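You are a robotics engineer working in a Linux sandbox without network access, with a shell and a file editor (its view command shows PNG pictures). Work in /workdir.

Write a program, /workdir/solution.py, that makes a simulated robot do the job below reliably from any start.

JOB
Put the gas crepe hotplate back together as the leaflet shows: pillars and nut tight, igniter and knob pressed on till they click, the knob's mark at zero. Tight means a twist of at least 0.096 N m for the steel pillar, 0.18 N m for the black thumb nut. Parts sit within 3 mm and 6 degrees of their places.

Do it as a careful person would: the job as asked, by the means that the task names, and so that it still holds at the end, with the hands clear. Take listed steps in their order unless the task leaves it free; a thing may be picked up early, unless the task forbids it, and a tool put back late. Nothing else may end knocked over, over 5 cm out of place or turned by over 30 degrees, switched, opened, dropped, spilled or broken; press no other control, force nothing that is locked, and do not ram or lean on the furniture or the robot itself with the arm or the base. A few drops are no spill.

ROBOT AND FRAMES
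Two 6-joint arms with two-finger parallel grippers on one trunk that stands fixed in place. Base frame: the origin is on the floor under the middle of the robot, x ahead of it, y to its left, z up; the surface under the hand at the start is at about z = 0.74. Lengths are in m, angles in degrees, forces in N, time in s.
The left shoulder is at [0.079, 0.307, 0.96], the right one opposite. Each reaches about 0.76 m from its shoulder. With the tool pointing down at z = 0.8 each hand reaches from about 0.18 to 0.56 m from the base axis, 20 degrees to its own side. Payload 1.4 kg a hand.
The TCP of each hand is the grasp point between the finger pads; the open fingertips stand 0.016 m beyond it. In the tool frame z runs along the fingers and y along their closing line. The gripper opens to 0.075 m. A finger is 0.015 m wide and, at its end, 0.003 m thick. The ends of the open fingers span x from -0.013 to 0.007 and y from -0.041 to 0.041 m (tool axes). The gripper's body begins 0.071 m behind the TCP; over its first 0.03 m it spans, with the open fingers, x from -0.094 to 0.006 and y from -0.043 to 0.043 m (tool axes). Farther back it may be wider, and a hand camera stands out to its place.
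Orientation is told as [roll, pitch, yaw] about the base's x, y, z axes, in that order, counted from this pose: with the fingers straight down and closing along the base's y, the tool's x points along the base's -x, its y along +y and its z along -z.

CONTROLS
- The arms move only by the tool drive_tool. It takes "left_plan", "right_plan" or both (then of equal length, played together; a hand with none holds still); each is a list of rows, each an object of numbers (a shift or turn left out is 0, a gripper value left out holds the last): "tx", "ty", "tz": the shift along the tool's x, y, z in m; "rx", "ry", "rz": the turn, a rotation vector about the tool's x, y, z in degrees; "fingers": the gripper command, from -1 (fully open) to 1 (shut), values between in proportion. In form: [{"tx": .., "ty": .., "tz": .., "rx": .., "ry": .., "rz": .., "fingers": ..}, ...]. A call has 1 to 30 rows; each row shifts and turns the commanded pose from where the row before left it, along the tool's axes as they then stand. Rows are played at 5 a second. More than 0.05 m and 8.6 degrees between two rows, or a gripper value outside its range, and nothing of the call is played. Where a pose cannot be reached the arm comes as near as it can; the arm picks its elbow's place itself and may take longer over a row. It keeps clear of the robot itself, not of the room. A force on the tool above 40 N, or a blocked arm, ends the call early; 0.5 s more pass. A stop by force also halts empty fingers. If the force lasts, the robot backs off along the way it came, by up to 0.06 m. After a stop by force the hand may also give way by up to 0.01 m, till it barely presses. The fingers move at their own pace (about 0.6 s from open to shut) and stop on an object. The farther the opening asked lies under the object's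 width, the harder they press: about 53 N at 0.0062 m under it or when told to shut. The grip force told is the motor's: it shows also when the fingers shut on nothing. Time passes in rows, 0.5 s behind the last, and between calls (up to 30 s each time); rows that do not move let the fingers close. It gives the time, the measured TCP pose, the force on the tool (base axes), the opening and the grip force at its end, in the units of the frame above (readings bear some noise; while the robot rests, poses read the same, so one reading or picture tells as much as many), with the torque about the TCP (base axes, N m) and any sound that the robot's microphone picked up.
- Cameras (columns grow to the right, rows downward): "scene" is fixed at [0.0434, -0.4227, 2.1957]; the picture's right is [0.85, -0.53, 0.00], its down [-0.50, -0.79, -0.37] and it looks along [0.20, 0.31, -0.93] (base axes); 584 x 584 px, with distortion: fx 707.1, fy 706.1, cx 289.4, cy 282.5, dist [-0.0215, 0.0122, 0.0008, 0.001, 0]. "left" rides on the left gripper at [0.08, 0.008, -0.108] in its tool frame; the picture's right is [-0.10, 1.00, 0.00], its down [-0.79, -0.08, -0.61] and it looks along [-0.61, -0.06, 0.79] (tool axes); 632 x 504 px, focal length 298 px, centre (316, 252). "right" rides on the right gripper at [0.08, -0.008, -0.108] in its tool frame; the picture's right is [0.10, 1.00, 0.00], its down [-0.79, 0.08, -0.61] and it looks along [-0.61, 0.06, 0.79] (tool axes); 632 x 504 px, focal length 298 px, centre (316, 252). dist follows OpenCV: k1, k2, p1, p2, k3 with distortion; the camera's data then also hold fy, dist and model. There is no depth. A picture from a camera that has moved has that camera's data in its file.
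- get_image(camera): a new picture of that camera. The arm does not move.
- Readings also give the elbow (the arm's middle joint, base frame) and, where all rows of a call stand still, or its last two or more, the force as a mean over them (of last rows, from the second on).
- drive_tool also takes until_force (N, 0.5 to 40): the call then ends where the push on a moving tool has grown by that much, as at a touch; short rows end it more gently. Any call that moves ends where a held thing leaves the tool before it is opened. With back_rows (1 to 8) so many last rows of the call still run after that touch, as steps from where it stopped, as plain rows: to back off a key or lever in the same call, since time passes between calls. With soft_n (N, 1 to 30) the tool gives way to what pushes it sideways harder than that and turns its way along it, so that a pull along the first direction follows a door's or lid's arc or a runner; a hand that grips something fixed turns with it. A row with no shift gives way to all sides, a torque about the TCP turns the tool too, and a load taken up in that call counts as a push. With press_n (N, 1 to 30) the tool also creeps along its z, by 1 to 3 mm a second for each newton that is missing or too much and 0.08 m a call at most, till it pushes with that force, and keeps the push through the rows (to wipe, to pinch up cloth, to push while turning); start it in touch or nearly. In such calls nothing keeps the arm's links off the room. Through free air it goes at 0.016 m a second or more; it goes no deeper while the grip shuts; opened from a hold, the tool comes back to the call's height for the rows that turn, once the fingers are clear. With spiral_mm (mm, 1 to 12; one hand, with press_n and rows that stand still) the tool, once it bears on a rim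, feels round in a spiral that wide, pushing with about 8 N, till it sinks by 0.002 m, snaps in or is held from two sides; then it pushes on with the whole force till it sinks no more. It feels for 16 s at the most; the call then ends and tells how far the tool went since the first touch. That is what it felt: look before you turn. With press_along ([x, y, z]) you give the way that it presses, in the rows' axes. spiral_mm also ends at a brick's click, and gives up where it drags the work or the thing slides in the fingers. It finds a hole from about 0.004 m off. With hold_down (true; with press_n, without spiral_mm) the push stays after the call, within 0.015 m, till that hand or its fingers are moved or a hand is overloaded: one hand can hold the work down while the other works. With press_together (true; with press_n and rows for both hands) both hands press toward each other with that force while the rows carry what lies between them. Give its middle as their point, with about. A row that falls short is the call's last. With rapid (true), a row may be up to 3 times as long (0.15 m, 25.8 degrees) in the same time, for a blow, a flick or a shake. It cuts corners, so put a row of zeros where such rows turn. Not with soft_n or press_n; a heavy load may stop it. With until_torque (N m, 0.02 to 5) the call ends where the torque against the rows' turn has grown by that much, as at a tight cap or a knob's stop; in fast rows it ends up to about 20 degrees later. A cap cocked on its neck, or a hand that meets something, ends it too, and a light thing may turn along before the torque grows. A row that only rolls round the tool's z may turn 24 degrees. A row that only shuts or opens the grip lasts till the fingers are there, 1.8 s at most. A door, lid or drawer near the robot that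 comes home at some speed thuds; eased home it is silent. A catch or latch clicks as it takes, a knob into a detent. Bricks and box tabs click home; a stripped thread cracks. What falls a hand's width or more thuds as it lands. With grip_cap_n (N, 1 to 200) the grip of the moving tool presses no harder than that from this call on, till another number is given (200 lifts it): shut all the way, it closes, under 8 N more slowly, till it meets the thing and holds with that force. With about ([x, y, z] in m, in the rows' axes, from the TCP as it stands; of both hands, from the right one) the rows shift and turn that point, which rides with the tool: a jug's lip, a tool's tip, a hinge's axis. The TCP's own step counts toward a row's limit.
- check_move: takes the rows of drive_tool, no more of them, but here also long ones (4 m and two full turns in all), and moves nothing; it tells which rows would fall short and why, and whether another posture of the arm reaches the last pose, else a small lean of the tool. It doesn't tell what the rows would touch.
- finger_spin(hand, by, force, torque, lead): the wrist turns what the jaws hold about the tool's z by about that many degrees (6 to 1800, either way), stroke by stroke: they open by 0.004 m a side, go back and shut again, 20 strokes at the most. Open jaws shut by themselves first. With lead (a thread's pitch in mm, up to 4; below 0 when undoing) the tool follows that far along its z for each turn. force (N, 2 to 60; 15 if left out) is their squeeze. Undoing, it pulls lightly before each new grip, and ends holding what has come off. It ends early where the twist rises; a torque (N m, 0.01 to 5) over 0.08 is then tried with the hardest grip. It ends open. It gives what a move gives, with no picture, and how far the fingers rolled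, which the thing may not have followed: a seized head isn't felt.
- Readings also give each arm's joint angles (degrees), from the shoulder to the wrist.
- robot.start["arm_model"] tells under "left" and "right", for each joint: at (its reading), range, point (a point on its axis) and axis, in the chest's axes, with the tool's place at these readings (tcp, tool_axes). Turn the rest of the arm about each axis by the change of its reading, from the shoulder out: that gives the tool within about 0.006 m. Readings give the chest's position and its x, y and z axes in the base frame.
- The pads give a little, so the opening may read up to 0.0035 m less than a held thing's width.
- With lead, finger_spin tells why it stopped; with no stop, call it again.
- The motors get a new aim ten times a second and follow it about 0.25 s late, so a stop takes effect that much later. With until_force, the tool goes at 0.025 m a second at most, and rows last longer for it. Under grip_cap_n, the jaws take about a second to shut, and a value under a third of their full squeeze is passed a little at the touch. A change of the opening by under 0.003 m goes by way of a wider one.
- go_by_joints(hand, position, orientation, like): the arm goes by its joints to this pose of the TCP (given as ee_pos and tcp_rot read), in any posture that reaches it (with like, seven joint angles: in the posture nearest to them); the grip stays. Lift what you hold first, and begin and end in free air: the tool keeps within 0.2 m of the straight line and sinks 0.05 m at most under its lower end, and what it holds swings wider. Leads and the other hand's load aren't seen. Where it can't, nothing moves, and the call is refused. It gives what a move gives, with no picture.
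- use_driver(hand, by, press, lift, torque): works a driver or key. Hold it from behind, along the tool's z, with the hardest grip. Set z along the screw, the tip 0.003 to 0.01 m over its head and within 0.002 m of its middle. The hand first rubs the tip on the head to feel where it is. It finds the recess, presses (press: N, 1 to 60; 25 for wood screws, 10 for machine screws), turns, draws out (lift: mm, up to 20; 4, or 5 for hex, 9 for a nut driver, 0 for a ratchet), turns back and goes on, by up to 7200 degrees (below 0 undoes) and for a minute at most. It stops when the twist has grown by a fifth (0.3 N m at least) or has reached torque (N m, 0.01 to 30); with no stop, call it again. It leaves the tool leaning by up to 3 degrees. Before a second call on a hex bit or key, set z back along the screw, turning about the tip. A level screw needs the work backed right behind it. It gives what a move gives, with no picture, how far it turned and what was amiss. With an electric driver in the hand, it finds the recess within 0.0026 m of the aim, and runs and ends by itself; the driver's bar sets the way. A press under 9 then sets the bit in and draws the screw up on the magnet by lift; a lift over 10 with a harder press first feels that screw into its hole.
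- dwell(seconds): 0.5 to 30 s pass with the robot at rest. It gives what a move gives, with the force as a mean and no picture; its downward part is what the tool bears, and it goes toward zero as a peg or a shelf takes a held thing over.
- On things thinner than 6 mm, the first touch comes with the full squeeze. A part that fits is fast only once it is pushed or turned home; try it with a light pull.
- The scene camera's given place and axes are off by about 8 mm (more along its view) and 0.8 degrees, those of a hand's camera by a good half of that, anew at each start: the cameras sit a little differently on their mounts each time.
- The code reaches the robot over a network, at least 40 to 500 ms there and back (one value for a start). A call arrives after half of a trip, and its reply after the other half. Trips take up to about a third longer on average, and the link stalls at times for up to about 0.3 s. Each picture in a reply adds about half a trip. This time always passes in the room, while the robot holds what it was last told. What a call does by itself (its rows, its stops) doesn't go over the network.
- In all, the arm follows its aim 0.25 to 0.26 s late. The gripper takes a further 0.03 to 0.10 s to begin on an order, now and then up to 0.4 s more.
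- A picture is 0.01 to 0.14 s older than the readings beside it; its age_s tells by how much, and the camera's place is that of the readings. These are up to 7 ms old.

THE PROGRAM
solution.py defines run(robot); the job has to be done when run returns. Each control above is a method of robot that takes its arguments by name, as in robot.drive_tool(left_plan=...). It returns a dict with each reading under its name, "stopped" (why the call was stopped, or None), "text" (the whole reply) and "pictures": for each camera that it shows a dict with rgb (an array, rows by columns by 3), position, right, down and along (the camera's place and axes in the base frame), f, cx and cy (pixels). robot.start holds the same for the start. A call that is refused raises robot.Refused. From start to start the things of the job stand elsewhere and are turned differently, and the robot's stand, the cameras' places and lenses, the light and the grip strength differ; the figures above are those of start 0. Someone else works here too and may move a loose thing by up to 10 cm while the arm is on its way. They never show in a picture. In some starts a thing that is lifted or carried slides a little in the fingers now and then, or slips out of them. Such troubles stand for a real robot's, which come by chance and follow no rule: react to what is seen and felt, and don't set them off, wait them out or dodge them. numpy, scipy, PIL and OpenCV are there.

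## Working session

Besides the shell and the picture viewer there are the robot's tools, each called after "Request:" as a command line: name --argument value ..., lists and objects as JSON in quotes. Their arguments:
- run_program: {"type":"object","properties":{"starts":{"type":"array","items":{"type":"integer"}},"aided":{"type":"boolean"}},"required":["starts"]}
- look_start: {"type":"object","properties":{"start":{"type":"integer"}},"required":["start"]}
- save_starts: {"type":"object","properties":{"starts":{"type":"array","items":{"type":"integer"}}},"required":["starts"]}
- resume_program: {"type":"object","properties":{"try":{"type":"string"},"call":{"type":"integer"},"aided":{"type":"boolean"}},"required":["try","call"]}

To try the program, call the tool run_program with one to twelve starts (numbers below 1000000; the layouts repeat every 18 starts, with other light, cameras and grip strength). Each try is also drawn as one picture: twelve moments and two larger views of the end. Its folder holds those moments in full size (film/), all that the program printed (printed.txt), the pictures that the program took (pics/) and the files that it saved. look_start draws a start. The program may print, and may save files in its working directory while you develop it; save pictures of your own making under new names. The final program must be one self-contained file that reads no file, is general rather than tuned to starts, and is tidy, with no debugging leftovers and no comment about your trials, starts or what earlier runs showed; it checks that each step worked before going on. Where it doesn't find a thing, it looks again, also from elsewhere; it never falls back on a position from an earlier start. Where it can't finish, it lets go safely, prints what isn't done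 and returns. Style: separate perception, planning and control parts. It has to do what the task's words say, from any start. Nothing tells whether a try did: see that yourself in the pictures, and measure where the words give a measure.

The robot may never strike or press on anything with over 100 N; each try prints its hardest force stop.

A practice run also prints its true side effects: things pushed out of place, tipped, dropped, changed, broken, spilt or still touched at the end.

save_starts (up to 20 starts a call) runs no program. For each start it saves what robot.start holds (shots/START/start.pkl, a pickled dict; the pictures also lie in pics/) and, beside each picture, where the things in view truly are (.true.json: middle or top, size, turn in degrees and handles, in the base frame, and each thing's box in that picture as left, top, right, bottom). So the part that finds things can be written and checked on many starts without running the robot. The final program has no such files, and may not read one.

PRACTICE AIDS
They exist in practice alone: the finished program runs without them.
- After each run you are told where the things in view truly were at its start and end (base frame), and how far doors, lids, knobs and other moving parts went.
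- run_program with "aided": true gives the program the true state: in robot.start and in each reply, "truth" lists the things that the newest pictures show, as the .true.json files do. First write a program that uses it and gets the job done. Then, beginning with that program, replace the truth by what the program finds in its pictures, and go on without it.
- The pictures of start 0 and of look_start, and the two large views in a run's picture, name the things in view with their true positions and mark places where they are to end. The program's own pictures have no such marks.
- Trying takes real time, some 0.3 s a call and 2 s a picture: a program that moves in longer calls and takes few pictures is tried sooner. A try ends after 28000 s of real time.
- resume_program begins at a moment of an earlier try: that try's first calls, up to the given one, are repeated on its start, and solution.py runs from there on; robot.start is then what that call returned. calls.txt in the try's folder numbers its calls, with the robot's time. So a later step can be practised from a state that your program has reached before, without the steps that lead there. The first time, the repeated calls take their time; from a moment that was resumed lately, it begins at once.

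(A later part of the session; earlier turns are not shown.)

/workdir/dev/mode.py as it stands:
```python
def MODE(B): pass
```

```bash
cd /workdir; wc -l src/*.py dev/rec.py dev/exE.py dev/mode.py; cat src/q_hand.py
```

```text
   209 src/a_kin.py
   246 src/b_vision.py
   122 src/c_shapes.py
   178 src/d_calib.py
   228 src/e_parts.py
   283 src/f_find.py
     8 src/head.py
   167 src/k_space.py
   285 src/l_plan.py
   155 src/m_motion.py
   209 src/p_bench.py
   319 src/q_hand.py
   167 src/r_job.py
    34 dev/rec.py
    33 dev/exE.py
     1 dev/mode.py
  2644 total
# ======================================================================================
# Control: picking up, fitting, pressing and tightening
# ======================================================================================

HOVER = 0.05
WEIGHTS = {PLATE: 7.0, BURNER: 4.0}
SLACK = {PLATE: 2.5, BURNER: 1.5, SHIELD: 0.7}

# For each threaded kind: the least turn (degrees) that it needs, and the twist (N m) that it is given.
THREADS = {PILLAR: (1000, 0.108), NUT: (2000, 0.2)}
THREAD_GRIP = 42

# How a part may shift in the fingers: as they close, when it slides, and when it lies still.
CLOSING, SLIDING, RESTING = np.array([(2, 0.7, 0.3, 1, 1, 1), (1.5, 0.7, 3, 1.5, 4, 1.5), (0.5, 0.4, 0.4, 0.7, 1.2, 0.7)])


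class Astray(Setback):
    """A thing is not where it was thought to be."""

    def __init__(self, thing):
        super().__init__(f"a {thing.kind.name} is not where it was")
        self.thing = thing


class Grasp:
    """A part in a hand."""

    def __init__(self, arm, leg):
        self.arm, self.thing, self.hold, self.yaw = arm, leg.thing, leg.hold, leg.yaw
        seen, meant = arm.pose.inv() @ self.thing.pose, self.hold.at(Pose(), self.yaw)
        self.anchor = self.in_tool = seen.shifted([0.0, -(seen @ meant).p[1], 0.0])
        self.sighted = False

    @property
    def pose(self):
        return self.arm.pose @ self.in_tool

    @property
    def firm(self):
        return -0.0042 < self.arm.opening - self.hold.width < 0.003

    def tool_for(self, pose):
        return pose @ self.in_tool.inv()

    def refit(self, view, spread=SLIDING, others=()):
        """Measures how the part lies in the fingers; a spread's axes are across, along the closing line, and up."""
        tool, kind = view.camera @ view.mount.inv(), self.thing.kind
        across = unit(np.cross(tool.R[:, 1], UP))
        pivot = Pose(tool.apply([-0.003, 0.0, 0.01]), np.c_[across, tool.R[:, 1], np.cross(across, tool.R[:, 1])])
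        before, play = Thing(kind, tool @ self.anchor), [1, 1, 1, 2, 1, 3] if kind in SLACK else 1
        still = fit_thing(before, [view], RESTING * play, (5, 3, 2), others, pivot)
        moved = seek_thing(before, view, spread * play, others, pivot)
        slid = spread is CLOSING or moved[1] > still[1] + 0.12
        after, share, count = moved if slid else still
        dbg("in hand", "%.2f|%.2f/%d" % (still[1], moved[1], count), (pivot.inv() @ after.pose).minus(pivot.inv() @ before.pose), "SLID" * (slid and spread is not CLOSING), view=view, things=[after])  #DBG
        if share > 0.35:
            self.in_tool = tool.inv() @ after.pose
            self.anchor = self.in_tool if slid else self.anchor
        self.thing.pose = tool @ self.in_tool


class Hands:
    """The skills by which parts are moved and fastened."""

    def __init__(self, bench):
        self.bench, self.grasp = bench, None

    def watch(self, arm, thing, reaches=(6, 4, 2)):
        """Fits a thing in a new picture; tells how far (mm) from its last place it is."""
        view, spread = arm.picture(), (6, 6, 0.7, 1.5, 1.5, 10) if thing.pose.tilt > 45 else (6, 6, 0.3, 0.2, 0.2, 4)
        if thing.seat is not None:
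            matched = self.bench.sight(arm, view)
            dbg("sight", matched, (arm.drift @ thing.pose).minus(thing.pose))  #DBG
            if matched:
                return 0.0
            spread = (2, 2, 0.3, 0.2, 0.2, 2)
        fitted, share, count = fit_thing(thing, [view], spread, reaches, self.bench.neighbours(thing))
        shift = fitted.pose.minus(thing.pose)
        dbg("watch", "%.2f/%d" % (share, count), shift, tru(self.bench, fitted), view=view, things=[fitted])  #DBG
        if share < 0.35 or count < 10:
            raise Astray(thing)
        thing.pose = levelled(fitted.pose)
        return length(shift[:3])

    def reach_round(self, hand, thing, hold, yaw):
        """Brings the open fingers round a thing, once two pictures agree on where it is."""
        arm, way = self.bench.take_arm(hand), hold.way_out(thing.pose, yaw)

        def above(height):
            tool = hold.at(thing.pose, yaw)
            return within_reach(arm.linkage, tool.shifted(way * height), tool if height < 0.035 else None)

        opening = max(hold.opening, 0.03 * hold.drags)
        arm.settle(*self.bench.path(arm, above(HOVER + 0.01), opening), opening=opening, tries=1)
        self.watch(arm, thing, (14, 9, 5, 3, 2))
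        for _ in range(3):
            arm.settle(above(HOVER - 0.01), tries=2, within=2.0)
            if self.watch(arm, thing) < 2.5:
                break
        else:
            raise Astray(thing)
        if hold.drags:
            arm.grip(10)
        arm.settle(*[above(height) for height in np.linspace(HOVER - 0.018, 0.0, 5)], tries=3, shake=0.8, within=1.2)
        dbg("down", arm.pose.minus(above(0.0)), "q", arm.q)  #DBG
        if length(arm.pose.p - above(0.0).p) > 0.005:
            raise Setback(f"the fingers do not get round a {thing.kind.name}")
        return arm

    def take_hold(self, leg):
        arm = self.reach_round(leg.hand, leg.thing, leg.hold, leg.yaw)
        grasp = self.grasp = Grasp(arm, leg)
        arm.grip(leg.hold.force)
        dbg("grip", "%.1f" % (arm.opening * 1000), arm.reply[arm.hand + "_gripper_force"])  #DBG
        if not grasp.firm:
            raise Astray(leg.thing)
        return grasp, arm

    def pick(self, leg):
        thing, (grasp, arm) = leg.thing, self.take_hold(leg)
        grasp.refit(arm.picture(), CLOSING, self.bench.neighbours(thing))
        thing.seat, start = None, arm.pose
        if thing.kind in WEIGHTS:
            for share in (0.5, 1.0):
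                arm.load = (UP * WEIGHTS[thing.kind] * share, grasp.in_tool.p)
                arm.move(start.raised(0.007 * share), shift=0.003, turn=0.7, rest=1)
        arm.move(*column(arm.linkage, start, start.p[2] + 0.03, 0.008), shift=0.01)
        dbg("lifted", arm.pose.minus(start.raised(0.03)), arm.reply[arm.hand + "_wrist_force"])  #DBG

    def let_go(self, arm, opening, way=UP):
        """Opens the fingers and draws them off the part."""
        arm.relax()
        arm.open(opening)
        self.grasp, start = None, arm.pose
        arm.creep(*[within_reach(arm.linkage, start.shifted(way * height), start if height < 0.04 else None)
                    for height in np.linspace(0.006, HOVER + 0.005, 9)], rest=1)

    def release(self):
        grasp = self.grasp
        grasp.thing.pose = grasp.pose
        self.let_go(grasp.arm, grasp.hold.opening, grasp.hold.way_out(grasp.pose, grasp.yaw))

    def drag(self, leg):
        """Draws a far part nearer under the flat of the fingers."""
        thing, shift = leg.thing, leg.goal.p - leg.thing.pose.p
        arm = self.reach_round(leg.hand, thing, leg.hold, leg.yaw)
        start = leg.hold.at(thing.pose, leg.yaw).raised(-0.002)
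        arm.load = (-UP * (3.0 + 1.5 * WEIGHTS.get(thing.kind, 0.0)), [-0.003, 0.0, 0.016])
        arm.creep(*[start] * 4)
        dbg("drag from", arm.pose.minus(start), arm.reply[arm.hand + "_wrist_force"])  #DBG
        dbg("pic", view=arm.picture(), things=[thing])  #DBG
        arm.creep(*[start.shifted(shift * share) for share in np.linspace(0, 1, 24)], shake=0.4)
        dbg("drag to", arm.pose.minus(start), shift * 1000, arm.reply[arm.hand + "_wrist_force"])  #DBG
        thing.pose = thing.pose.shifted((arm.pose.p - start.p) * [1, 1, 0])
        dbg("pic", view=arm.picture(), things=[thing])  #DBG
        arm.load, end = None, start.shifted(shift)
        arm.creep(*[end.raised(height) for height in np.linspace(0.0, HOVER, 9)])

    def slide_body(self, leg):
        """Pulls the body by its post, ever harder, till it has come the way."""
        shift = leg.goal.p - leg.thing.pose.p
        grasp, arm = self.take_hold(leg)
        start, come = arm.pose, 0.0
        for force in np.arange(3.0, 24.0, 1.5):
            arm.load = (unit(shift) * force, [-0.003, 0.0, 0.008])
            arm.creep(*[start.shifted(shift * share) for share in np.linspace(come, min(come + 0.4, 1.0), 6)], shake=0.4)
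            come = (arm.pose.p - start.p) @ shift / (shift @ shift)
            dbg("slide", force, "%.2f" % come, arm.pose.minus(start), arm.reply[arm.hand + "_wrist_force"])  #DBG
            if come > 0.93:
                break
        arm.relax()
        shift = (arm.pose.p - start.p) * [1, 1, 0]
        self.bench.calibration.put_body(self.bench.calibration.body.shifted(shift), 3, 3)
        self.let_go(arm, leg.hold.opening + 0.01)

    def aim_at(self, goal, seated):
        """Looks how the part lies in the fingers and, over the body, where its seat truly is."""
        grasp, bench = self.grasp, self.bench
        if not grasp.firm:
            raise Astray(grasp.thing)
        view = grasp.arm.picture()
        grasp.refit(view)
        if seated:
            matched = bench.sight(grasp.arm, view, grasp.thing, SLACK.get(grasp.thing.kind, 0.0))
            grasp.sighted |= matched
            dbg("sight", matched, "drift", (grasp.arm.drift @ goal).minus(goal), "part", grasp.pose.minus(goal), tru(bench, Thing(grasp.thing.kind, grasp.pose)))  #DBG
            if grasp.thing.kind is CAP:
                goal = self.on_burner(view, goal)
        return goal

    def on_burner(self, view, goal):
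        """A cap's seat, moved to the nearest nozzle of the burner as the view shows it."""
        burner = next((thing for thing in self.bench.things if thing.kind is BURNER and thing.seat is not None), None)
        if burner is None: return goal  #DBG
        fitted, share, count = fit_thing(burner, [view], (1, 1, 0.2, 0.3, 0.3, 2), (5, 3, 2), self.bench.neighbours(burner))
        dbg("burner", "%.2f/%d" % (share, count), fitted.pose.minus(burner.pose), view=view, things=[fitted])  #DBG
        nozzle = min((fitted if share > 0.3 else burner).pose.apply(NOZZLES), key=lambda point: length(point - goal.p))
        return Pose([*nozzle[:2], goal.p[2]], goal.R)

    def lower(self, goal, height):
        """Lowers the part in stages toward this height over the goal, while it follows. Returns its height."""
        grasp = self.grasp
        aimed = grasp.pose.p[2] - goal.p[2]
        while True:
            start, aimed = aimed, max(height, aimed - 0.01)
            steps = np.linspace(start, aimed, 2 + int(abs(start - aimed) / 0.002))[1:]
            grasp.arm.creep(*[grasp.tool_for(goal.raised(z)) for z in steps])
            reached = grasp.pose.p[2] - goal.p[2]
            dbg("lower %.1f" % (aimed * 1000), grasp.pose.minus(goal), grasp.arm.sounds)  #DBG
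            if aimed <= height or reached > aimed + 0.008:
                return reached

    def feel_on(self, goal, enough):
        """Lowers the part onto its peg; where it lands on top, it is dabbed about till it sinks. Tells whether it did."""
        grasp, hunt, aim, lag = self.grasp, Hunt(), np.zeros(3), np.zeros(3)
        level = self.lower(goal, enough - 0.011)
        for _ in range(10):
            if level < enough:
                return True
            landed = (grasp.pose.p - goal.p) * [1, 1, 0]
            lag += 0.5 * (np.clip(landed - aim, -0.003, 0.003) - lag)
            aim = hunt.next_after(landed) - lag
            trial = goal.shifted(aim)
            grasp.arm.creep(*[grasp.tool_for(trial.raised(level + z / 1000)) for z in (5, 5, 4, 4, 3, 1, -1, -3, -5, -8)], shake=0.7)
            reached = grasp.pose.p[2] - goal.p[2]
            dbg("dab", aim[:2] * 1000, grasp.pose.minus(goal), grasp.arm.sounds)  #DBG
            if reached < level - 0.0015:
                level = self.lower(trial, enough - 0.011)
        return level < enough

    def place(self, goal, seated):
        """Carries the held part over its goal and lowers it till it sits."""
        grasp = self.grasp
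        arm, (peg, enough) = grasp.arm, FITS[grasp.thing.kind] if seated else (0.0, 0.0)
        arm.settle(*self.bench.path(arm, grasp.tool_for(goal.raised(peg + 0.026)), grasp=grasp), tries=1, shift=0.03)
        goal, arm.sounds = self.aim_at(goal, seated), ""
        for _ in range(3):
            arm.settle(within_reach(arm.linkage, grasp.tool_for(goal.raised(peg + 0.007))), tries=2, within=1.5)
            goal = self.aim_at(goal, seated)
            if seated and not grasp.sighted and not self.bench.body_checked and grasp.thing.kind not in (PLATE, KNOB):
                raise Setback("the hotplate's body is not seen where it was")
            arm.settle(grasp.tool_for(goal.raised(peg + 0.004)), within=0.9, shake=0.9)
            dbg("over", grasp.pose.minus(goal), "q", arm.q)  #DBG
            if self.feel_on(goal, enough) if seated else self.lower(goal, -0.006) < 0.008:
                grasp.thing.pose = grasp.pose
                return goal
            heights = np.arange(grasp.pose.p[2] - goal.p[2], peg + 0.008, 0.003)
            arm.creep(*[grasp.tool_for(goal.raised(z)) for z in [*heights, peg + 0.008]])
        raise Setback(f"a {grasp.thing.kind.name} does not go on")

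    def click(self, goal):
        """Presses the held part home, ever harder, till it is heard to click."""
        grasp, arm = self.grasp, self.grasp.arm

        def clicked():
            return "snap" in arm.sounds or "click" in arm.sounds

        for force in (2, 4, 6, 9, 12, 15, 19):
            if clicked():
                break
            arm.load = (-UP * force, grasp.in_tool.p)
            arm.creep(*[grasp.tool_for(goal.raised(-0.002))] * 4)
            dbg("press", force, grasp.pose.minus(goal), arm.sounds)  #DBG
        if not clicked():
            raise Setback(f"a {grasp.thing.kind.name} does not click home")

    def tighten(self, thing):
        """Screws a part down stroke by stroke, till it resists the full twist at once."""
        space, (needed, tight) = self.bench.space.without(thing), THREADS[thing.kind]
        thing.pose = self.bench.calibration.body @ thing.seat.raised(0.0012)
        plans = {hand: plan_stroke(linkage, thing.kind, thing.pose, space) for hand, linkage in self.bench.linkages.items()}
        hand = max(HANDS, key=lambda hand: plans[hand][0] if plans[hand] else -math.inf)
        if not plans[hand]:
            raise Setback(f"a {thing.kind.name} cannot be turned")
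        _, hold, first, last = plans[hand]
        dbg("strokes", hand, first, last, angle_between(hold.tool.R[:, 2], -UP))  #DBG
        arm = self.reach_round(hand, thing, hold, first)
        stroke = [hold.at(thing.pose, yaw) for yaw in np.linspace(first, last, 2 + int((first - last) / 8.2))]

        arm.grip(THREAD_GRIP)
        resisted, limit = 0, thing.screwed + 1.6 * needed
        while thing.screwed < limit:
            if abs(arm.opening - hold.width) > 0.004:
                raise Astray(thing)
            stopped = arm.turn(*stroke[1:], torque=tight)
            reached = int(np.argmin([length(vec_of(pose.R.T @ arm.pose.R)) for pose in stroke]))
            turned = reached * (first - last) / (len(stroke) - 1)
            thing.screwed += turned
            resisted = resisted * (turned < 50) + 1 if stopped else 0
            dbg("stroke", "%.0f" % thing.screwed, stopped, "%.2f" % arm.twist(thing.pose.p), arm.pose.minus(stroke[reached]), "%.1f" % (arm.opening * 1000), arm.reply[hand + "_gripper_force"], arm.sounds, tru(self.bench, thing)[-4:])  #DBG
            if resisted >= (2 if thing.screwed > needed else 5):
                self.let_go(arm, hold.opening)
                return arm
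            firmer = 6 * max(0.0, 1 + (thing.screwed - needed) / 200)
            arm.regrip(*stroke[reached::-1], opening=hold.opening, force=THREAD_GRIP + firmer)
        raise Setback(f"a {thing.kind.name} does not get tight")

    def check(self, arm, thing):
        """Where a part that was put on its seat is, seen from the hand that left it or else from elsewhere."""
        bench, poses, best = self.bench, [], (thing, 0.0)
        spread = (2, 2, 2, 1.5, 1.5, 4) if thing.kind is PLATE else (0.7, 0.7, 1.2, 0.5, 0.5, 5)
        for attempt in range(3):
            if attempt or thing.kind is PLATE:
                target = bench.calibration.body.apply([-0.09, 0.0, 0.07]) if thing.kind is PLATE else thing.middle
                view = bench.look_at(arm.hand, target, 0.22, poses, floor=0.15)
            else:
                view = arm.picture()
            matched = view and bench.sight(arm, view)
            if view:
                fitted, share, count = seek_thing(thing, view, np.array(spread), bench.neighbours(thing))
                dbg("check", matched, "%.2f/%d" % (share, count), fitted.pose.minus(thing.pose), tru(bench, fitted), view=view, things=[fitted])  #DBG
                best = max(best, (fitted, share * (count >= 10) * (1.0 if matched else 0.6)), key=lambda fit: fit[1])
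            if best[1] > 0.45:
                break
        if best[1] < 0.2:
            dbg("!! not seen")  #DBG
            thing.seat = None
            raise Astray(thing)
        return best[0].pose
```

```bash
cd /workdir; cat src/r_job.py
```

```text
# ======================================================================================
# The job, step by step as the leaflet lists it
# ======================================================================================

ATTEMPTS = 6

# For parts that have play on their seats: how far off (mm, degrees of tilt, degrees of turn) they may be left.
LEEWAY = {BURNER: (9.0, 9.0, 3.5), PLATE: (2.6, 1.3, 3.5), KNOB: (9.0, 9.0, 4.5)}


class Job:
    def __init__(self, robot):
        self.bench = Bench(robot)
        self.hands, self.part, self.body_slid = Hands(self.bench), None, False

    def choose_leg(self, kind, seat):
        """The next leg of the loose part that is easiest to bring to this seat."""
        bench, body = self.bench, self.bench.calibration.body
        for _ in range(2):
            loose = [thing for thing in bench.things if thing.kind is kind and thing.seat is None]
            for thing in sorted(loose, key=lambda thing: (thing.setbacks, thing.pose.tilt > 45, length(thing.middle - body.p))):
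                leg = Route(bench.linkages, thing, body @ seat, bench.space, bench.border).first_leg()
                if leg:
                    return leg
            bench.things = [thing for thing in bench.things if thing not in loose]
            bench.search(kind, loose[0].middle if loose else None)
        raise Setback(f"no {kind.name} is within reach")

    def carry(self, kind, seat):
        """Takes a loose part to this seat, or to a stop on its way there."""
        hands, leg = self.hands, self.choose_leg(kind, seat)
        thing, arm = leg.thing, self.bench.arms[leg.hand]
        self.part = thing
        dbg("==", kind.name, leg.hand, leg.final, "drag" * leg.hold.drags, "cost %.1f" % leg.cost, "lean %.0f/%.0f" % tuple(angle_between(leg.hold.at(p, leg.yaw).R[:, 2], -UP) for p in (thing.pose, leg.goal)), thing.pose.p * 1000, "" if leg.final else leg.goal.p * 1000)  #DBG
        if leg.hold.drags:
            hands.drag(leg)
            return
        hands.pick(leg)
        goal = hands.place(leg.goal, leg.final)
        if leg.final and kind in (IGNITER, KNOB):
            hands.click(goal)
        hands.release()
        thing.pose, thing.seat = (goal, seat) if leg.final else (goal, None)
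        self.bench.calibration.bare &= not (leg.final and kind is SHIELD)
        if leg.final and kind not in THREADS:
            self.approve(arm, thing)

    def approve(self, arm, thing):
        """Takes a part as fast if it is seen to sit well; else it is to be set anew."""
        seen = self.hands.check(arm, thing)
        shift, tilt, turn = LEEWAY.get(thing.kind, (math.inf,) * 3)
        off = seen.minus(thing.pose)
        thing.fast = length(off[:3]) < shift and length(off[3:5]) < tilt and abs(off[5]) < turn
        if thing.kind in LEEWAY:
            thing.pose = seen if thing.kind is PLATE else Pose(thing.pose.p, rot_z(seen.yaw))
        if not thing.fast:
            thing.seat = None
            raise Setback(f"the {thing.kind.name} sits askew")

    def clear_hand(self):
        """Gets the hand clear after a setback; what it holds is put down on the table."""
        bench, hands = self.bench, self.hands
        arm, grasp = bench.arms[bench.busy], hands.grasp
        goal = grasp and grasp.firm and grasp.thing.seat is None and plan_put_down(
            arm.linkage, grasp.thing.kind, grasp.in_tool, grasp.hold.opening, bench.space.without(grasp.thing), bench.border)
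        if goal:
            hands.place(goal, False)
            hands.release()
            grasp.thing.pose = goal
        elif grasp:
            hands.release()
        else:
            hands.let_go(arm, arm.opening + 0.012 * arm.squeezing)

    def recover(self, trouble):
        """Clears the hand, and looks for the part that has gone astray or else at the body."""
        bench, grasp = self.bench, self.hands.grasp
        if bench.busy is None or not bench.things:
            return
        bench.shunned.append((bench.busy, bench.arms[bench.busy].pose))
        lost = grasp.thing if grasp and not grasp.firm else getattr(trouble, "thing", None)
        if self.part:
            self.part.setbacks += 1
        self.clear_hand()
        if lost not in bench.things or lost.seat is not None:
            bench.locate_body(bench.busy)
        if lost in bench.things and lost.seat is not None:
            self.hands.check(bench.arms[bench.busy], lost)
        elif lost in bench.things:
            bench.things.remove(lost)
            bench.search(lost.kind, lost.middle).setbacks = lost.setbacks - 1

    def mount(self, kind, seat):
        """Brings a part of this kind to its seat and fastens it."""
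        bench, hands = self.bench, self.hands
        for _ in range(5):
            if not any(thing.seat is seat for thing in bench.things):
                self.carry(kind, seat)
        thing = next((thing for thing in bench.things if thing.seat is seat), None)
        if thing is None:
            raise Setback(f"a {kind.name} does not get to its seat")
        if not thing.fast:
            arm = hands.tighten(thing)
            thing.pose = bench.calibration.body @ seat
            self.approve(arm, thing)

    def draw_body_near(self):
        """Slides the body a little nearer if a stud is too far off to screw a pillar on."""
        leg = plan_body_shift(self.bench.linkages, self.bench.calibration.body, self.bench.space)
        if leg and not self.body_slid:
            dbg("== body", leg.hand, leg.cost, (leg.goal.p - leg.thing.pose.p) * 1000)  #DBG
            self.hands.slide_body(leg)
            self.body_slid = True
            self.bench.locate_body(leg.hand, 3, 3)

    def insist(self, step, *details):
        """Does a step; after a setback it clears up and tries anew."""
        trouble, self.bench.body_checked = None, False
        for _ in range(ATTEMPTS):
            try:
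                if trouble:
                    self.recover(trouble)
                return step(*details)
            except Setback as setback:
                dbg("!!", setback)  #DBG
                if _ >= 3: break  #DBG
                trouble = setback
            except Exception:  #DBG
                import traceback; dbg("!! BUG", traceback.format_exc()); break  #DBG
        dbg("!! GIVE UP"); DBG.failed.append(details and details[0].name)  #DBG
        if len(DBG.failed) >= 2 or self.bench.robot.t > DBG.limit: raise Setback("dev stop")  #DBG
        try: self.clear_hand()  #DBG
        except Exception as e: dbg("!! recover", repr(e))  #DBG
        return  #DBG
        raise trouble

    def work(self):
        self.insist(self.bench.survey)
        dev_plan(self)  #DBG
        self.insist(self.draw_body_near)
        for kind, seats in SEATS.items():
            if kind in DBG.skip: continue  #DBG
            for seat in seats:
                if self.bench.robot.t > DBG.limit: raise Setback("dev time")  #DBG
                self.insist(self.mount, kind, seat)
        self.bench.park(self.bench.busy)

    def give_up(self, trouble):
        """Lets go safely and tells what is left to do."""
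        for step in (self.clear_hand, lambda: self.bench.park(self.bench.busy)):
            try:
                if self.bench.busy:
                    step()
            except Setback as setback:
                print(f"While clearing up: {setback}.")
        done = [thing.kind for thing in self.bench.things if thing.seat is not None and thing.fast]
        left = [f"{len(seats) - done.count(kind)} x {kind.name}" for kind, seats in SEATS.items() if done.count(kind) < len(seats)]
        print(f"Not finished, because {trouble}. Still to be fitted: {', '.join(left) or 'nothing'}.")


def run(robot):
    job = Job(robot)
    try:
        job.work()
        print("The hotplate is put together.")
    except Setback as trouble:
        job.give_up(trouble)
```

```bash
cd /workdir; cat src/p_bench.py src/m_motion.py
```

```text
# ======================================================================================
# Control: the work bench, its calibration and the survey of the table
# ======================================================================================

# Points that the survey looks at, in the body's frame; y is counted toward the looking hand's side.
SURVEY = [(-0.2, 0.06), (-0.21, 0.2), (-0.23, 0.33), (-0.23, 0.46), (-0.17, 0.52), (-0.13, 0.42), (-0.14, 0.28),
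          (0.04, 0.46), (0.2, 0.36), (0.1, 0.24), (0.2, 0.1)]
INVENTORY = [LEAFLET, PLATE, SHIELD, BURNER, BOARD, SLEEVE, KNOB, NUT, IGNITER] + [PILLAR] * 3 + [CAP] * 6
SURE_MERIT = 0.4


class Bench:
    """The robot with all that it knows of the table."""

    def __init__(self, robot):
        self.robot, self.calibration = robot, Calibration()
        self.arms = {hand: Arm(robot, hand, self.calibration) for hand in HANDS}
        self.things, self.shunned, self.wood, self.border, self.busy = [], [], {}, None, None
        self.body_checked = False

    @property
    def table(self):
        return self.calibration.table

    @property
    def linkages(self):
        return {hand: self.calibration.linkage(hand) for hand in HANDS}

    @property
    def space(self):
        known = self.calibration.body_slot is not None
        return Space(self.table, self.things + ([Thing(BODY, self.calibration.body)] if known else []), self.shunned)

    def take_arm(self, hand):
        """The arm to work with; the other one goes to rest first."""
        if self.busy != hand:
            self.park(OTHER[hand])
            self.busy = hand
        return self.arms[hand]

    def park(self, hand):
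        arm, self.busy = self.arms[hand], hand
        try:
            self.travel(arm, rest_pose(hand))
        except Short:
            self.travel(arm, Pose([0.36, 0.3 * SIDE[hand], 0.98], TOOL_DOWN))
            self.travel(arm, rest_pose(hand))

    def path(self, arm, goal, opening=0.0, grasp=None):
        """A free way for the hand, and what it holds, from where it is to the goal."""
        arm.drift = Pose()
        balls, space = gripper_balls(max(arm.opening, opening)), self.space
        if grasp:
            balls, space = np.r_[balls, load_balls(grasp.thing.kind, grasp.in_tool)], space.without(grasp.thing)
        return plan_path(arm.linkage, arm.pose, within_reach(arm.linkage, goal), space, balls)

    def travel(self, arm, goal, opening=None, **options):
        arm.move(*self.path(arm, goal, opening or 0.0), opening=opening, **options)

    def sight(self, arm, view, held=None, slack=0.0, learn=False):
        """Matches a view with the body, which makes the arm's moves nearby exact. Tells whether it did."""
        clear = view.clear.copy()
        for thing in self.things:
            if thing is held or (thing.seat is not None and thing.kind is not SHIELD):
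                thing.blot_out(view)
        matched = self.calibration.sight_body(view, learn, slack) or self.calibration.sight_body(view, False, slack + 3.0)
        if matched:
            arm.drift = view.camera @ (self.calibration.linkage(arm.hand).pose(view.q) @ view.mount).inv()
        view.clear = clear
        return matched

    def neighbours(self, thing):
        """The things that may hide a part of this one."""
        return [other for other in self.space.things if other is not thing
                and length((other.middle - thing.middle)[:2]) < thing.kind.radius + other.kind.radius + 0.08]

    def look_at(self, hand, target, distance, earlier=None, **wishes):
        """A picture of the target, from another side than the earlier poses, to which it adds its own."""
        earlier = [] if earlier is None else earlier
        pose = plan_look(self.calibration.linkage(hand), target, distance, self.space, earlier, **wishes)
        if pose is None:
            return None
        arm = self.take_arm(hand)
        earlier.append(pose)
        try:
            self.travel(arm, pose, opening=MAX_OPENING, rest=2)
        except Short as short:
            dbg("!! look", short, pose.p)  #DBG
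            arm.play([{"fingers": -1.0}, {}])
        return arm.picture()

    def spot_body(self, views):
        for x, y in ((0.45, 0.05), (0.45, -0.1), (0.6, 0.2), (0.6, -0.2), (0.35, 0.3), (0.35, -0.3), (0.65, 0.0)):
            body = find_body(views, self.table)
            if body is not None:
                return body
            view = self.look_at("left" if y > 0 else "right", np.array([x, y, self.table]), 0.36, floor=0.18)
            views = [view] if view else []
        raise Setback("the hotplate's body was not found")

    def calibrate(self, hand, rough):
        """Views of the body from several sides tell the arm's errors and the body's place."""
        calibration, poses, views, unmatched = self.calibration, [], [], []
        for _ in range(3):
            fresh = [self.look_at(hand, rough.apply([-0.03, 0.0, 0.05]), 0.24, poses, steep=0.3, floor=0.15)
                     for _ in range(2 if views else 5)]
            fresh = [view for view in fresh if view]
            if not views:
                calibration.learn_mount(fresh)
            if calibration.body_slot is None:
                calibration.put_body(find_body(fresh[:2], self.table) or rough, 15, 6)
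            views, unmatched = views + fresh, unmatched + fresh
            for view in unmatched * 2:
                if view in unmatched and calibration.sight_body(calibration.place_view(view)):
                    unmatched.remove(view)
                    calibration.solve(afresh=True)
            dbg("calibrate", hand, len(views), len(unmatched), calibration.arm_state(hand))  #DBG
            if len(views) - len(unmatched) >= 4:
                return views
        raise Setback(f"the {hand} camera could not be matched with the hotplate's body")

    def sweep(self, hand, shift=0.0):
        """Pictures of this hand's half of the table."""
        poses = []
        targets = [self.calibration.body.apply([x + shift, (y - shift) * SIDE[hand], 0.0]) for x, y in SURVEY]
        views = [self.look_at(hand, target, 0.28, poses, steep=2.0, floor=0.15) for target in targets]
        return [view for view in views if view]

    def chart(self, views, middle, reach, known):
        for view in views:
            dye(self.calibration.place_view(view), self.wood[view.hand])
        return Chart(views, self.table, middle, np.array(reach), [Thing(BODY, self.calibration.body), *known], self.border)

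    def survey(self):
        """Calibrates both arms and finds all things; it looks again at what is doubtful or missing."""
        first = [View(picture, hand, self.arms[hand].opening) for hand, picture in self.robot.start["pictures"].items() if hand in HANDS]
        rough, views = self.spot_body([self.calibration.place_view(view) for view in first]), []
        for hand in HANDS:
            fresh = self.calibrate(hand, rough)
            rough = self.calibration.body
            fresh += self.sweep(hand)
            self.wood[hand] = wood_tint(fresh)
            views += fresh
        for shift in (0.04, -0.03, None):
            chart = self.chart(views, rough.p, (0.36, 0.66), [])
            self.things, self.border = chart.find(INVENTORY), chart.border
            doubtful = [thing for thing in self.things if thing.merit < SURE_MERIT and isinstance(thing.kind, Turned)]
            dbg("chart", len(self.things), [thing.kind.name for thing in doubtful].__repr__())  #DBG
            if shift is None or (len(self.things) == len(INVENTORY) and not doubtful):
                break
            for thing in sorted(doubtful, key=lambda thing: thing.middle[1]):
                views += self.close_views(thing.middle, 2)
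            if len(self.things) < len(INVENTORY):
                views += [view for hand in HANDS for view in self.sweep(hand, shift)]
        for thing in self.things:
            self.examine(thing)

    def close_views(self, point, count, distance=0.22):
        hand, poses = nearest_hand(point), []
        return [view for view in (self.look_at(hand, point, distance, poses, floor=0.1) for _ in range(count)) if view]

    def examine(self, thing):
        """Looks at a lying part from both ends and from both sides, to learn just how it lies."""
        if thing.pose.tilt > 45:
            along = unit(thing.pose.R[:, 2] * [1, 1, 0])
            sides = [UP + along, UP * 2 + np.cross(UP, along), UP - along, UP * 2 - np.cross(UP, along)]
            views = [self.look_at(nearest_hand(thing.middle), thing.middle, 0.2, floor=0.04, side=side) for side in sides]
            if any(views):
                thing.pose = orient_thing(thing, [view for view in views if view], self.neighbours(thing)).pose
                for view in filter(None, views): dbg("examine", tru(self, thing), thing.pose.tilt, view=view, things=[thing])  #DBG

    def locate_body(self, hand, shift=3.0, turn=2.0):
        """Measures the body's place anew; it has likely moved by no more than shift mm and turn degrees."""
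        calibration, arm = self.calibration, self.arms[hand]
        calibration.loosen_body(shift, turn)
        for _ in range(3):
            poses, views, fitted = [], [], 0
            while len(views) - fitted < 3 and fitted < 3:
                views.append(self.look_at(hand, calibration.body.apply([-0.05, 0.0, 0.05]), 0.24, poses, steep=0.3, floor=0.15))
                fitted += bool(views[-1]) and self.sight(arm, views[-1], learn=True)
            dbg("body", fitted, len(views), calibration.body.p * 1000, calibration.body.yaw)  #DBG
            if fitted < 2:
                calibration.put_body(self.spot_body([view for view in views if view]), 15, 6)
            for thing in self.things:
                if thing.seat is not None:
                    thing.pose = calibration.body @ thing.seat
            if fitted >= 2:
                self.body_checked = True
                return
            hand = nearest_hand(calibration.body.p)
            arm = self.arms[hand]
        raise Setback("the hotplate's body is not where it was")

    def search(self, kind, spot=None):
        """Looks for a missing thing round the spot where it was last, in ever wider rounds, and then all over the table."""
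        views = []
        for reach, shift in [(0.13, None), (0.22, None)] * (spot is not None) + [(None, 0.0), (None, 0.04)]:
            if reach:
                views += self.close_views(np.r_[spot[:2], self.table], 3, 0.16 + reach)
                chart = self.chart(views, spot, [reach + kind.radius] * 2, self.things)
            else:
                views += [view for hand in HANDS for view in self.sweep(hand, shift)]
                chart = self.chart(views, self.calibration.body.p, (0.36, 0.66), self.things)
            for found in chart.find([kind]):
                dbg("search", kind.name, reach, found.pose.p * 1000, found.pose.tilt, found.merit, tru(self, found))  #DBG
                self.things.append(found)
                self.examine(found)
                return found
        raise Setback(f"a {kind.name} is not to be found")
# ======================================================================================
# Control: moving the arms
# ======================================================================================

ROW_SHIFT, ROW_TURN, ROW_JOINT, ROWS_PER_CALL = 0.045, 8.4, 10.0, 30
ROW_KEYS = ("tx", "ty", "tz", "rx", "ry", "rz")
STIFFNESS = np.radians([80.0, 80.0, 80.0, 10.0, 10.0, 10.0])
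DITHER = np.array([0.3, 0.8, -0.7, 0.6, 0.6, 0.5])


class Setback(Exception):
    """A step did not work out; it may be tried again."""


class Short(Setback):
    """An arm did not get as far as it was told to."""


def fingers_for(opening):
    return float(np.clip(1 - 2 * opening / MAX_OPENING, -1, 1))


def strain(hand, q, force, point):
    """How far beyond q the joints must aim to exert a force at a point (tool frame), in degrees."""
    here = forward(hand, q).apply(point)
    levers = np.array([forward(hand, q + d).apply(point) - here for d in np.eye(6) * 0.01]) / math.radians(0.01)
    return levers @ force / STIFFNESS


class Arm:
    """One arm. All poses given to it and told by it are true ones, corrected by the calibration.

    The joints stick within a few tenths of a degree of their aim. A fading dither leaves them in
    the middle of that play, where the readings also tell where the aim is."""

    def __init__(self, robot, hand, calibration):
        self.robot, self.hand, self.calibration = robot, hand, calibration
        self.load, self.drift, self.sounds = None, Pose(), ""
        self.absorb(robot.start)
        self.aim = self.q

    def absorb(self, reply):
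        self.reply = reply
        self.q = inverse(self.hand, read_pose(reply, self.hand))
        self.opening, self.squeezing = reply[self.hand + "_width"], reply[self.hand + "_gripper_force"] > 5
        self.sounds += str(reply.get("heard", ""))
        return reply

    @property
    def linkage(self):
        return self.calibration.linkage(self.hand, self.drift)

    @property
    def pose(self):
        return self.linkage.pose(self.q)

    def rows(self, joints, shift=ROW_SHIFT, turn=ROW_TURN):
        """Rows that lead the aim through these joint angles; the aim is taken to follow them."""
        rows = []
        for goal in map(clamped, joints):
            for count in itertools.count(1 + int(np.abs(goal - self.aim).max() / ROW_JOINT)):
                chain = [forward(self.hand, self.aim + (goal - self.aim) * k / count) for k in range(count + 1)]
                steps = [a.inv() @ b for a, b in zip(chain, chain[1:])]
                if all(length(step.p) <= shift and length(vec_of(step.R)) <= turn for step in steps):
                    break
            rows += [dict(zip(ROW_KEYS, map(float, np.r_[step.p, vec_of(step.R)]))) for step in steps]
            self.aim = goal
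        return rows

    def play(self, rows, **options):
        for first in range(0, len(rows), ROWS_PER_CALL):
            try:
                reply = self.absorb(self.robot.drive_tool(**{self.hand + "_plan": rows[first:first + ROWS_PER_CALL]}, **options))
            except self.robot.Refused as refusal:
                reply = {"stopped": str(refusal)}
            short = [reply[key] for key in reply if "out of reach" in key]
            if reply["stopped"] or short:
                self.aim = self.q
                raise (Setback if reply["stopped"] else Short)(f"the {self.hand} arm stopped: {reply['stopped'] or short[0]}")

    def joints(self, poses):
        linkage = self.linkage
        return [self.loaded(linkage.joints(pose)) for pose in poses]

    def loaded(self, q):
        return q if self.load is None else q + strain(self.hand, q, *self.load)

    def move(self, *poses, opening=None, shift=ROW_SHIFT, turn=ROW_TURN, rest=0, **options):
        rows = self.rows(self.joints(poses), shift, turn) + [{} for _ in range(rest)]
        if opening is not None:
            rows[0]["fingers"] = fingers_for(opening)
        self.play(rows, **options)

    @staticmethod
    def dither(q):
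        """The nearer the elbow is to straight, the less shoulder and elbow may shake without it reading as a force."""
        share = np.clip((q[2] - FOREARM_BEND) / 34, 0.3, 1)
        return DITHER * [1, share, share, 1, 1, 1]

    def settle(self, *poses, within=0.9, tries=3, shake=1.0, opening=None, **pace):
        """Moves in free air through these poses and brings the tool exactly to the last."""
        joints = self.joints(poses)
        for attempt in range(tries):
            dither = self.dither(joints[-1]) * shake
            fading = [joints[-1] + dither * size * (-1) ** k for k, size in enumerate(np.linspace(1, 0.25, 8))]
            rows = self.rows(joints, **pace) + self.rows(fading + joints[-1:])
            if opening is not None:
                rows[0]["fingers"], opening = fingers_for(opening), None
            self.play(rows)
            self.aim, joints = self.aim + (self.loaded(self.q) - self.aim) * (0.6 if attempt else 0.9), joints[-1:]
            if length(poses[-1].minus(self.pose) * [1, 1, 0.4, 1, 1, 0.5]) < within:
                break

    def creep(self, *poses, shake=0.6, rest=0, **options):
        """A slow move through close poses; a steady dither keeps the joints from sticking."""
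        joints = self.joints(poses)
        shaken = [q + self.dither(q) * shake * (-1) ** k for k, q in enumerate(joints)]
        self.play(self.rows(shaken + joints[-1:]) + [{} for _ in range(rest)], **options)

    def turn(self, *poses, torque):
        """Turns what the fingers hold through these poses. Tells whether it resisted with this torque."""
        try:
            self.move(*poses, until_torque=torque)
        except Setback as stop:
            dbg("turn stop", str(stop)[22:80])  #DBG
            if self.opening < 0.003 or not any(words in str(stop) for words in ("torque grew", "left the tool")):
                raise
            return True
        return False

    def regrip(self, *poses, opening, force):
        """Opens the fingers, moves through these poses and shuts them again."""
        self.play([{"fingers": fingers_for(opening)}] + self.rows(self.joints(poses)) + [{}, {}, {"fingers": 1.0}], grip_cap_n=force)

    def twist(self, point):  #DBG
        force, moment = (np.array(self.reply[self.hand + key]) for key in ("_wrist_force", "_moment"))  #DBG
        return float((moment + np.cross(self.pose.p - point, force))[2])  #DBG

    def relax(self):
        """Takes all strain off the tool where it is."""
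        self.load = None
        self.play(self.rows([self.q], shift=0.004))

    def grip(self, force):
        self.play([{"fingers": 1.0}], grip_cap_n=force)

    def open(self, opening):
        self.play([{"fingers": fingers_for(opening)}])

    def picture(self):
        reply = self.robot.get_image(camera=self.hand)
        self.sounds += str(reply.get("heard", ""))
        view = self.calibration.place_view(View(reply["pictures"][self.hand], self.hand, self.opening))
        view.camera = self.drift @ view.camera
        return view
```

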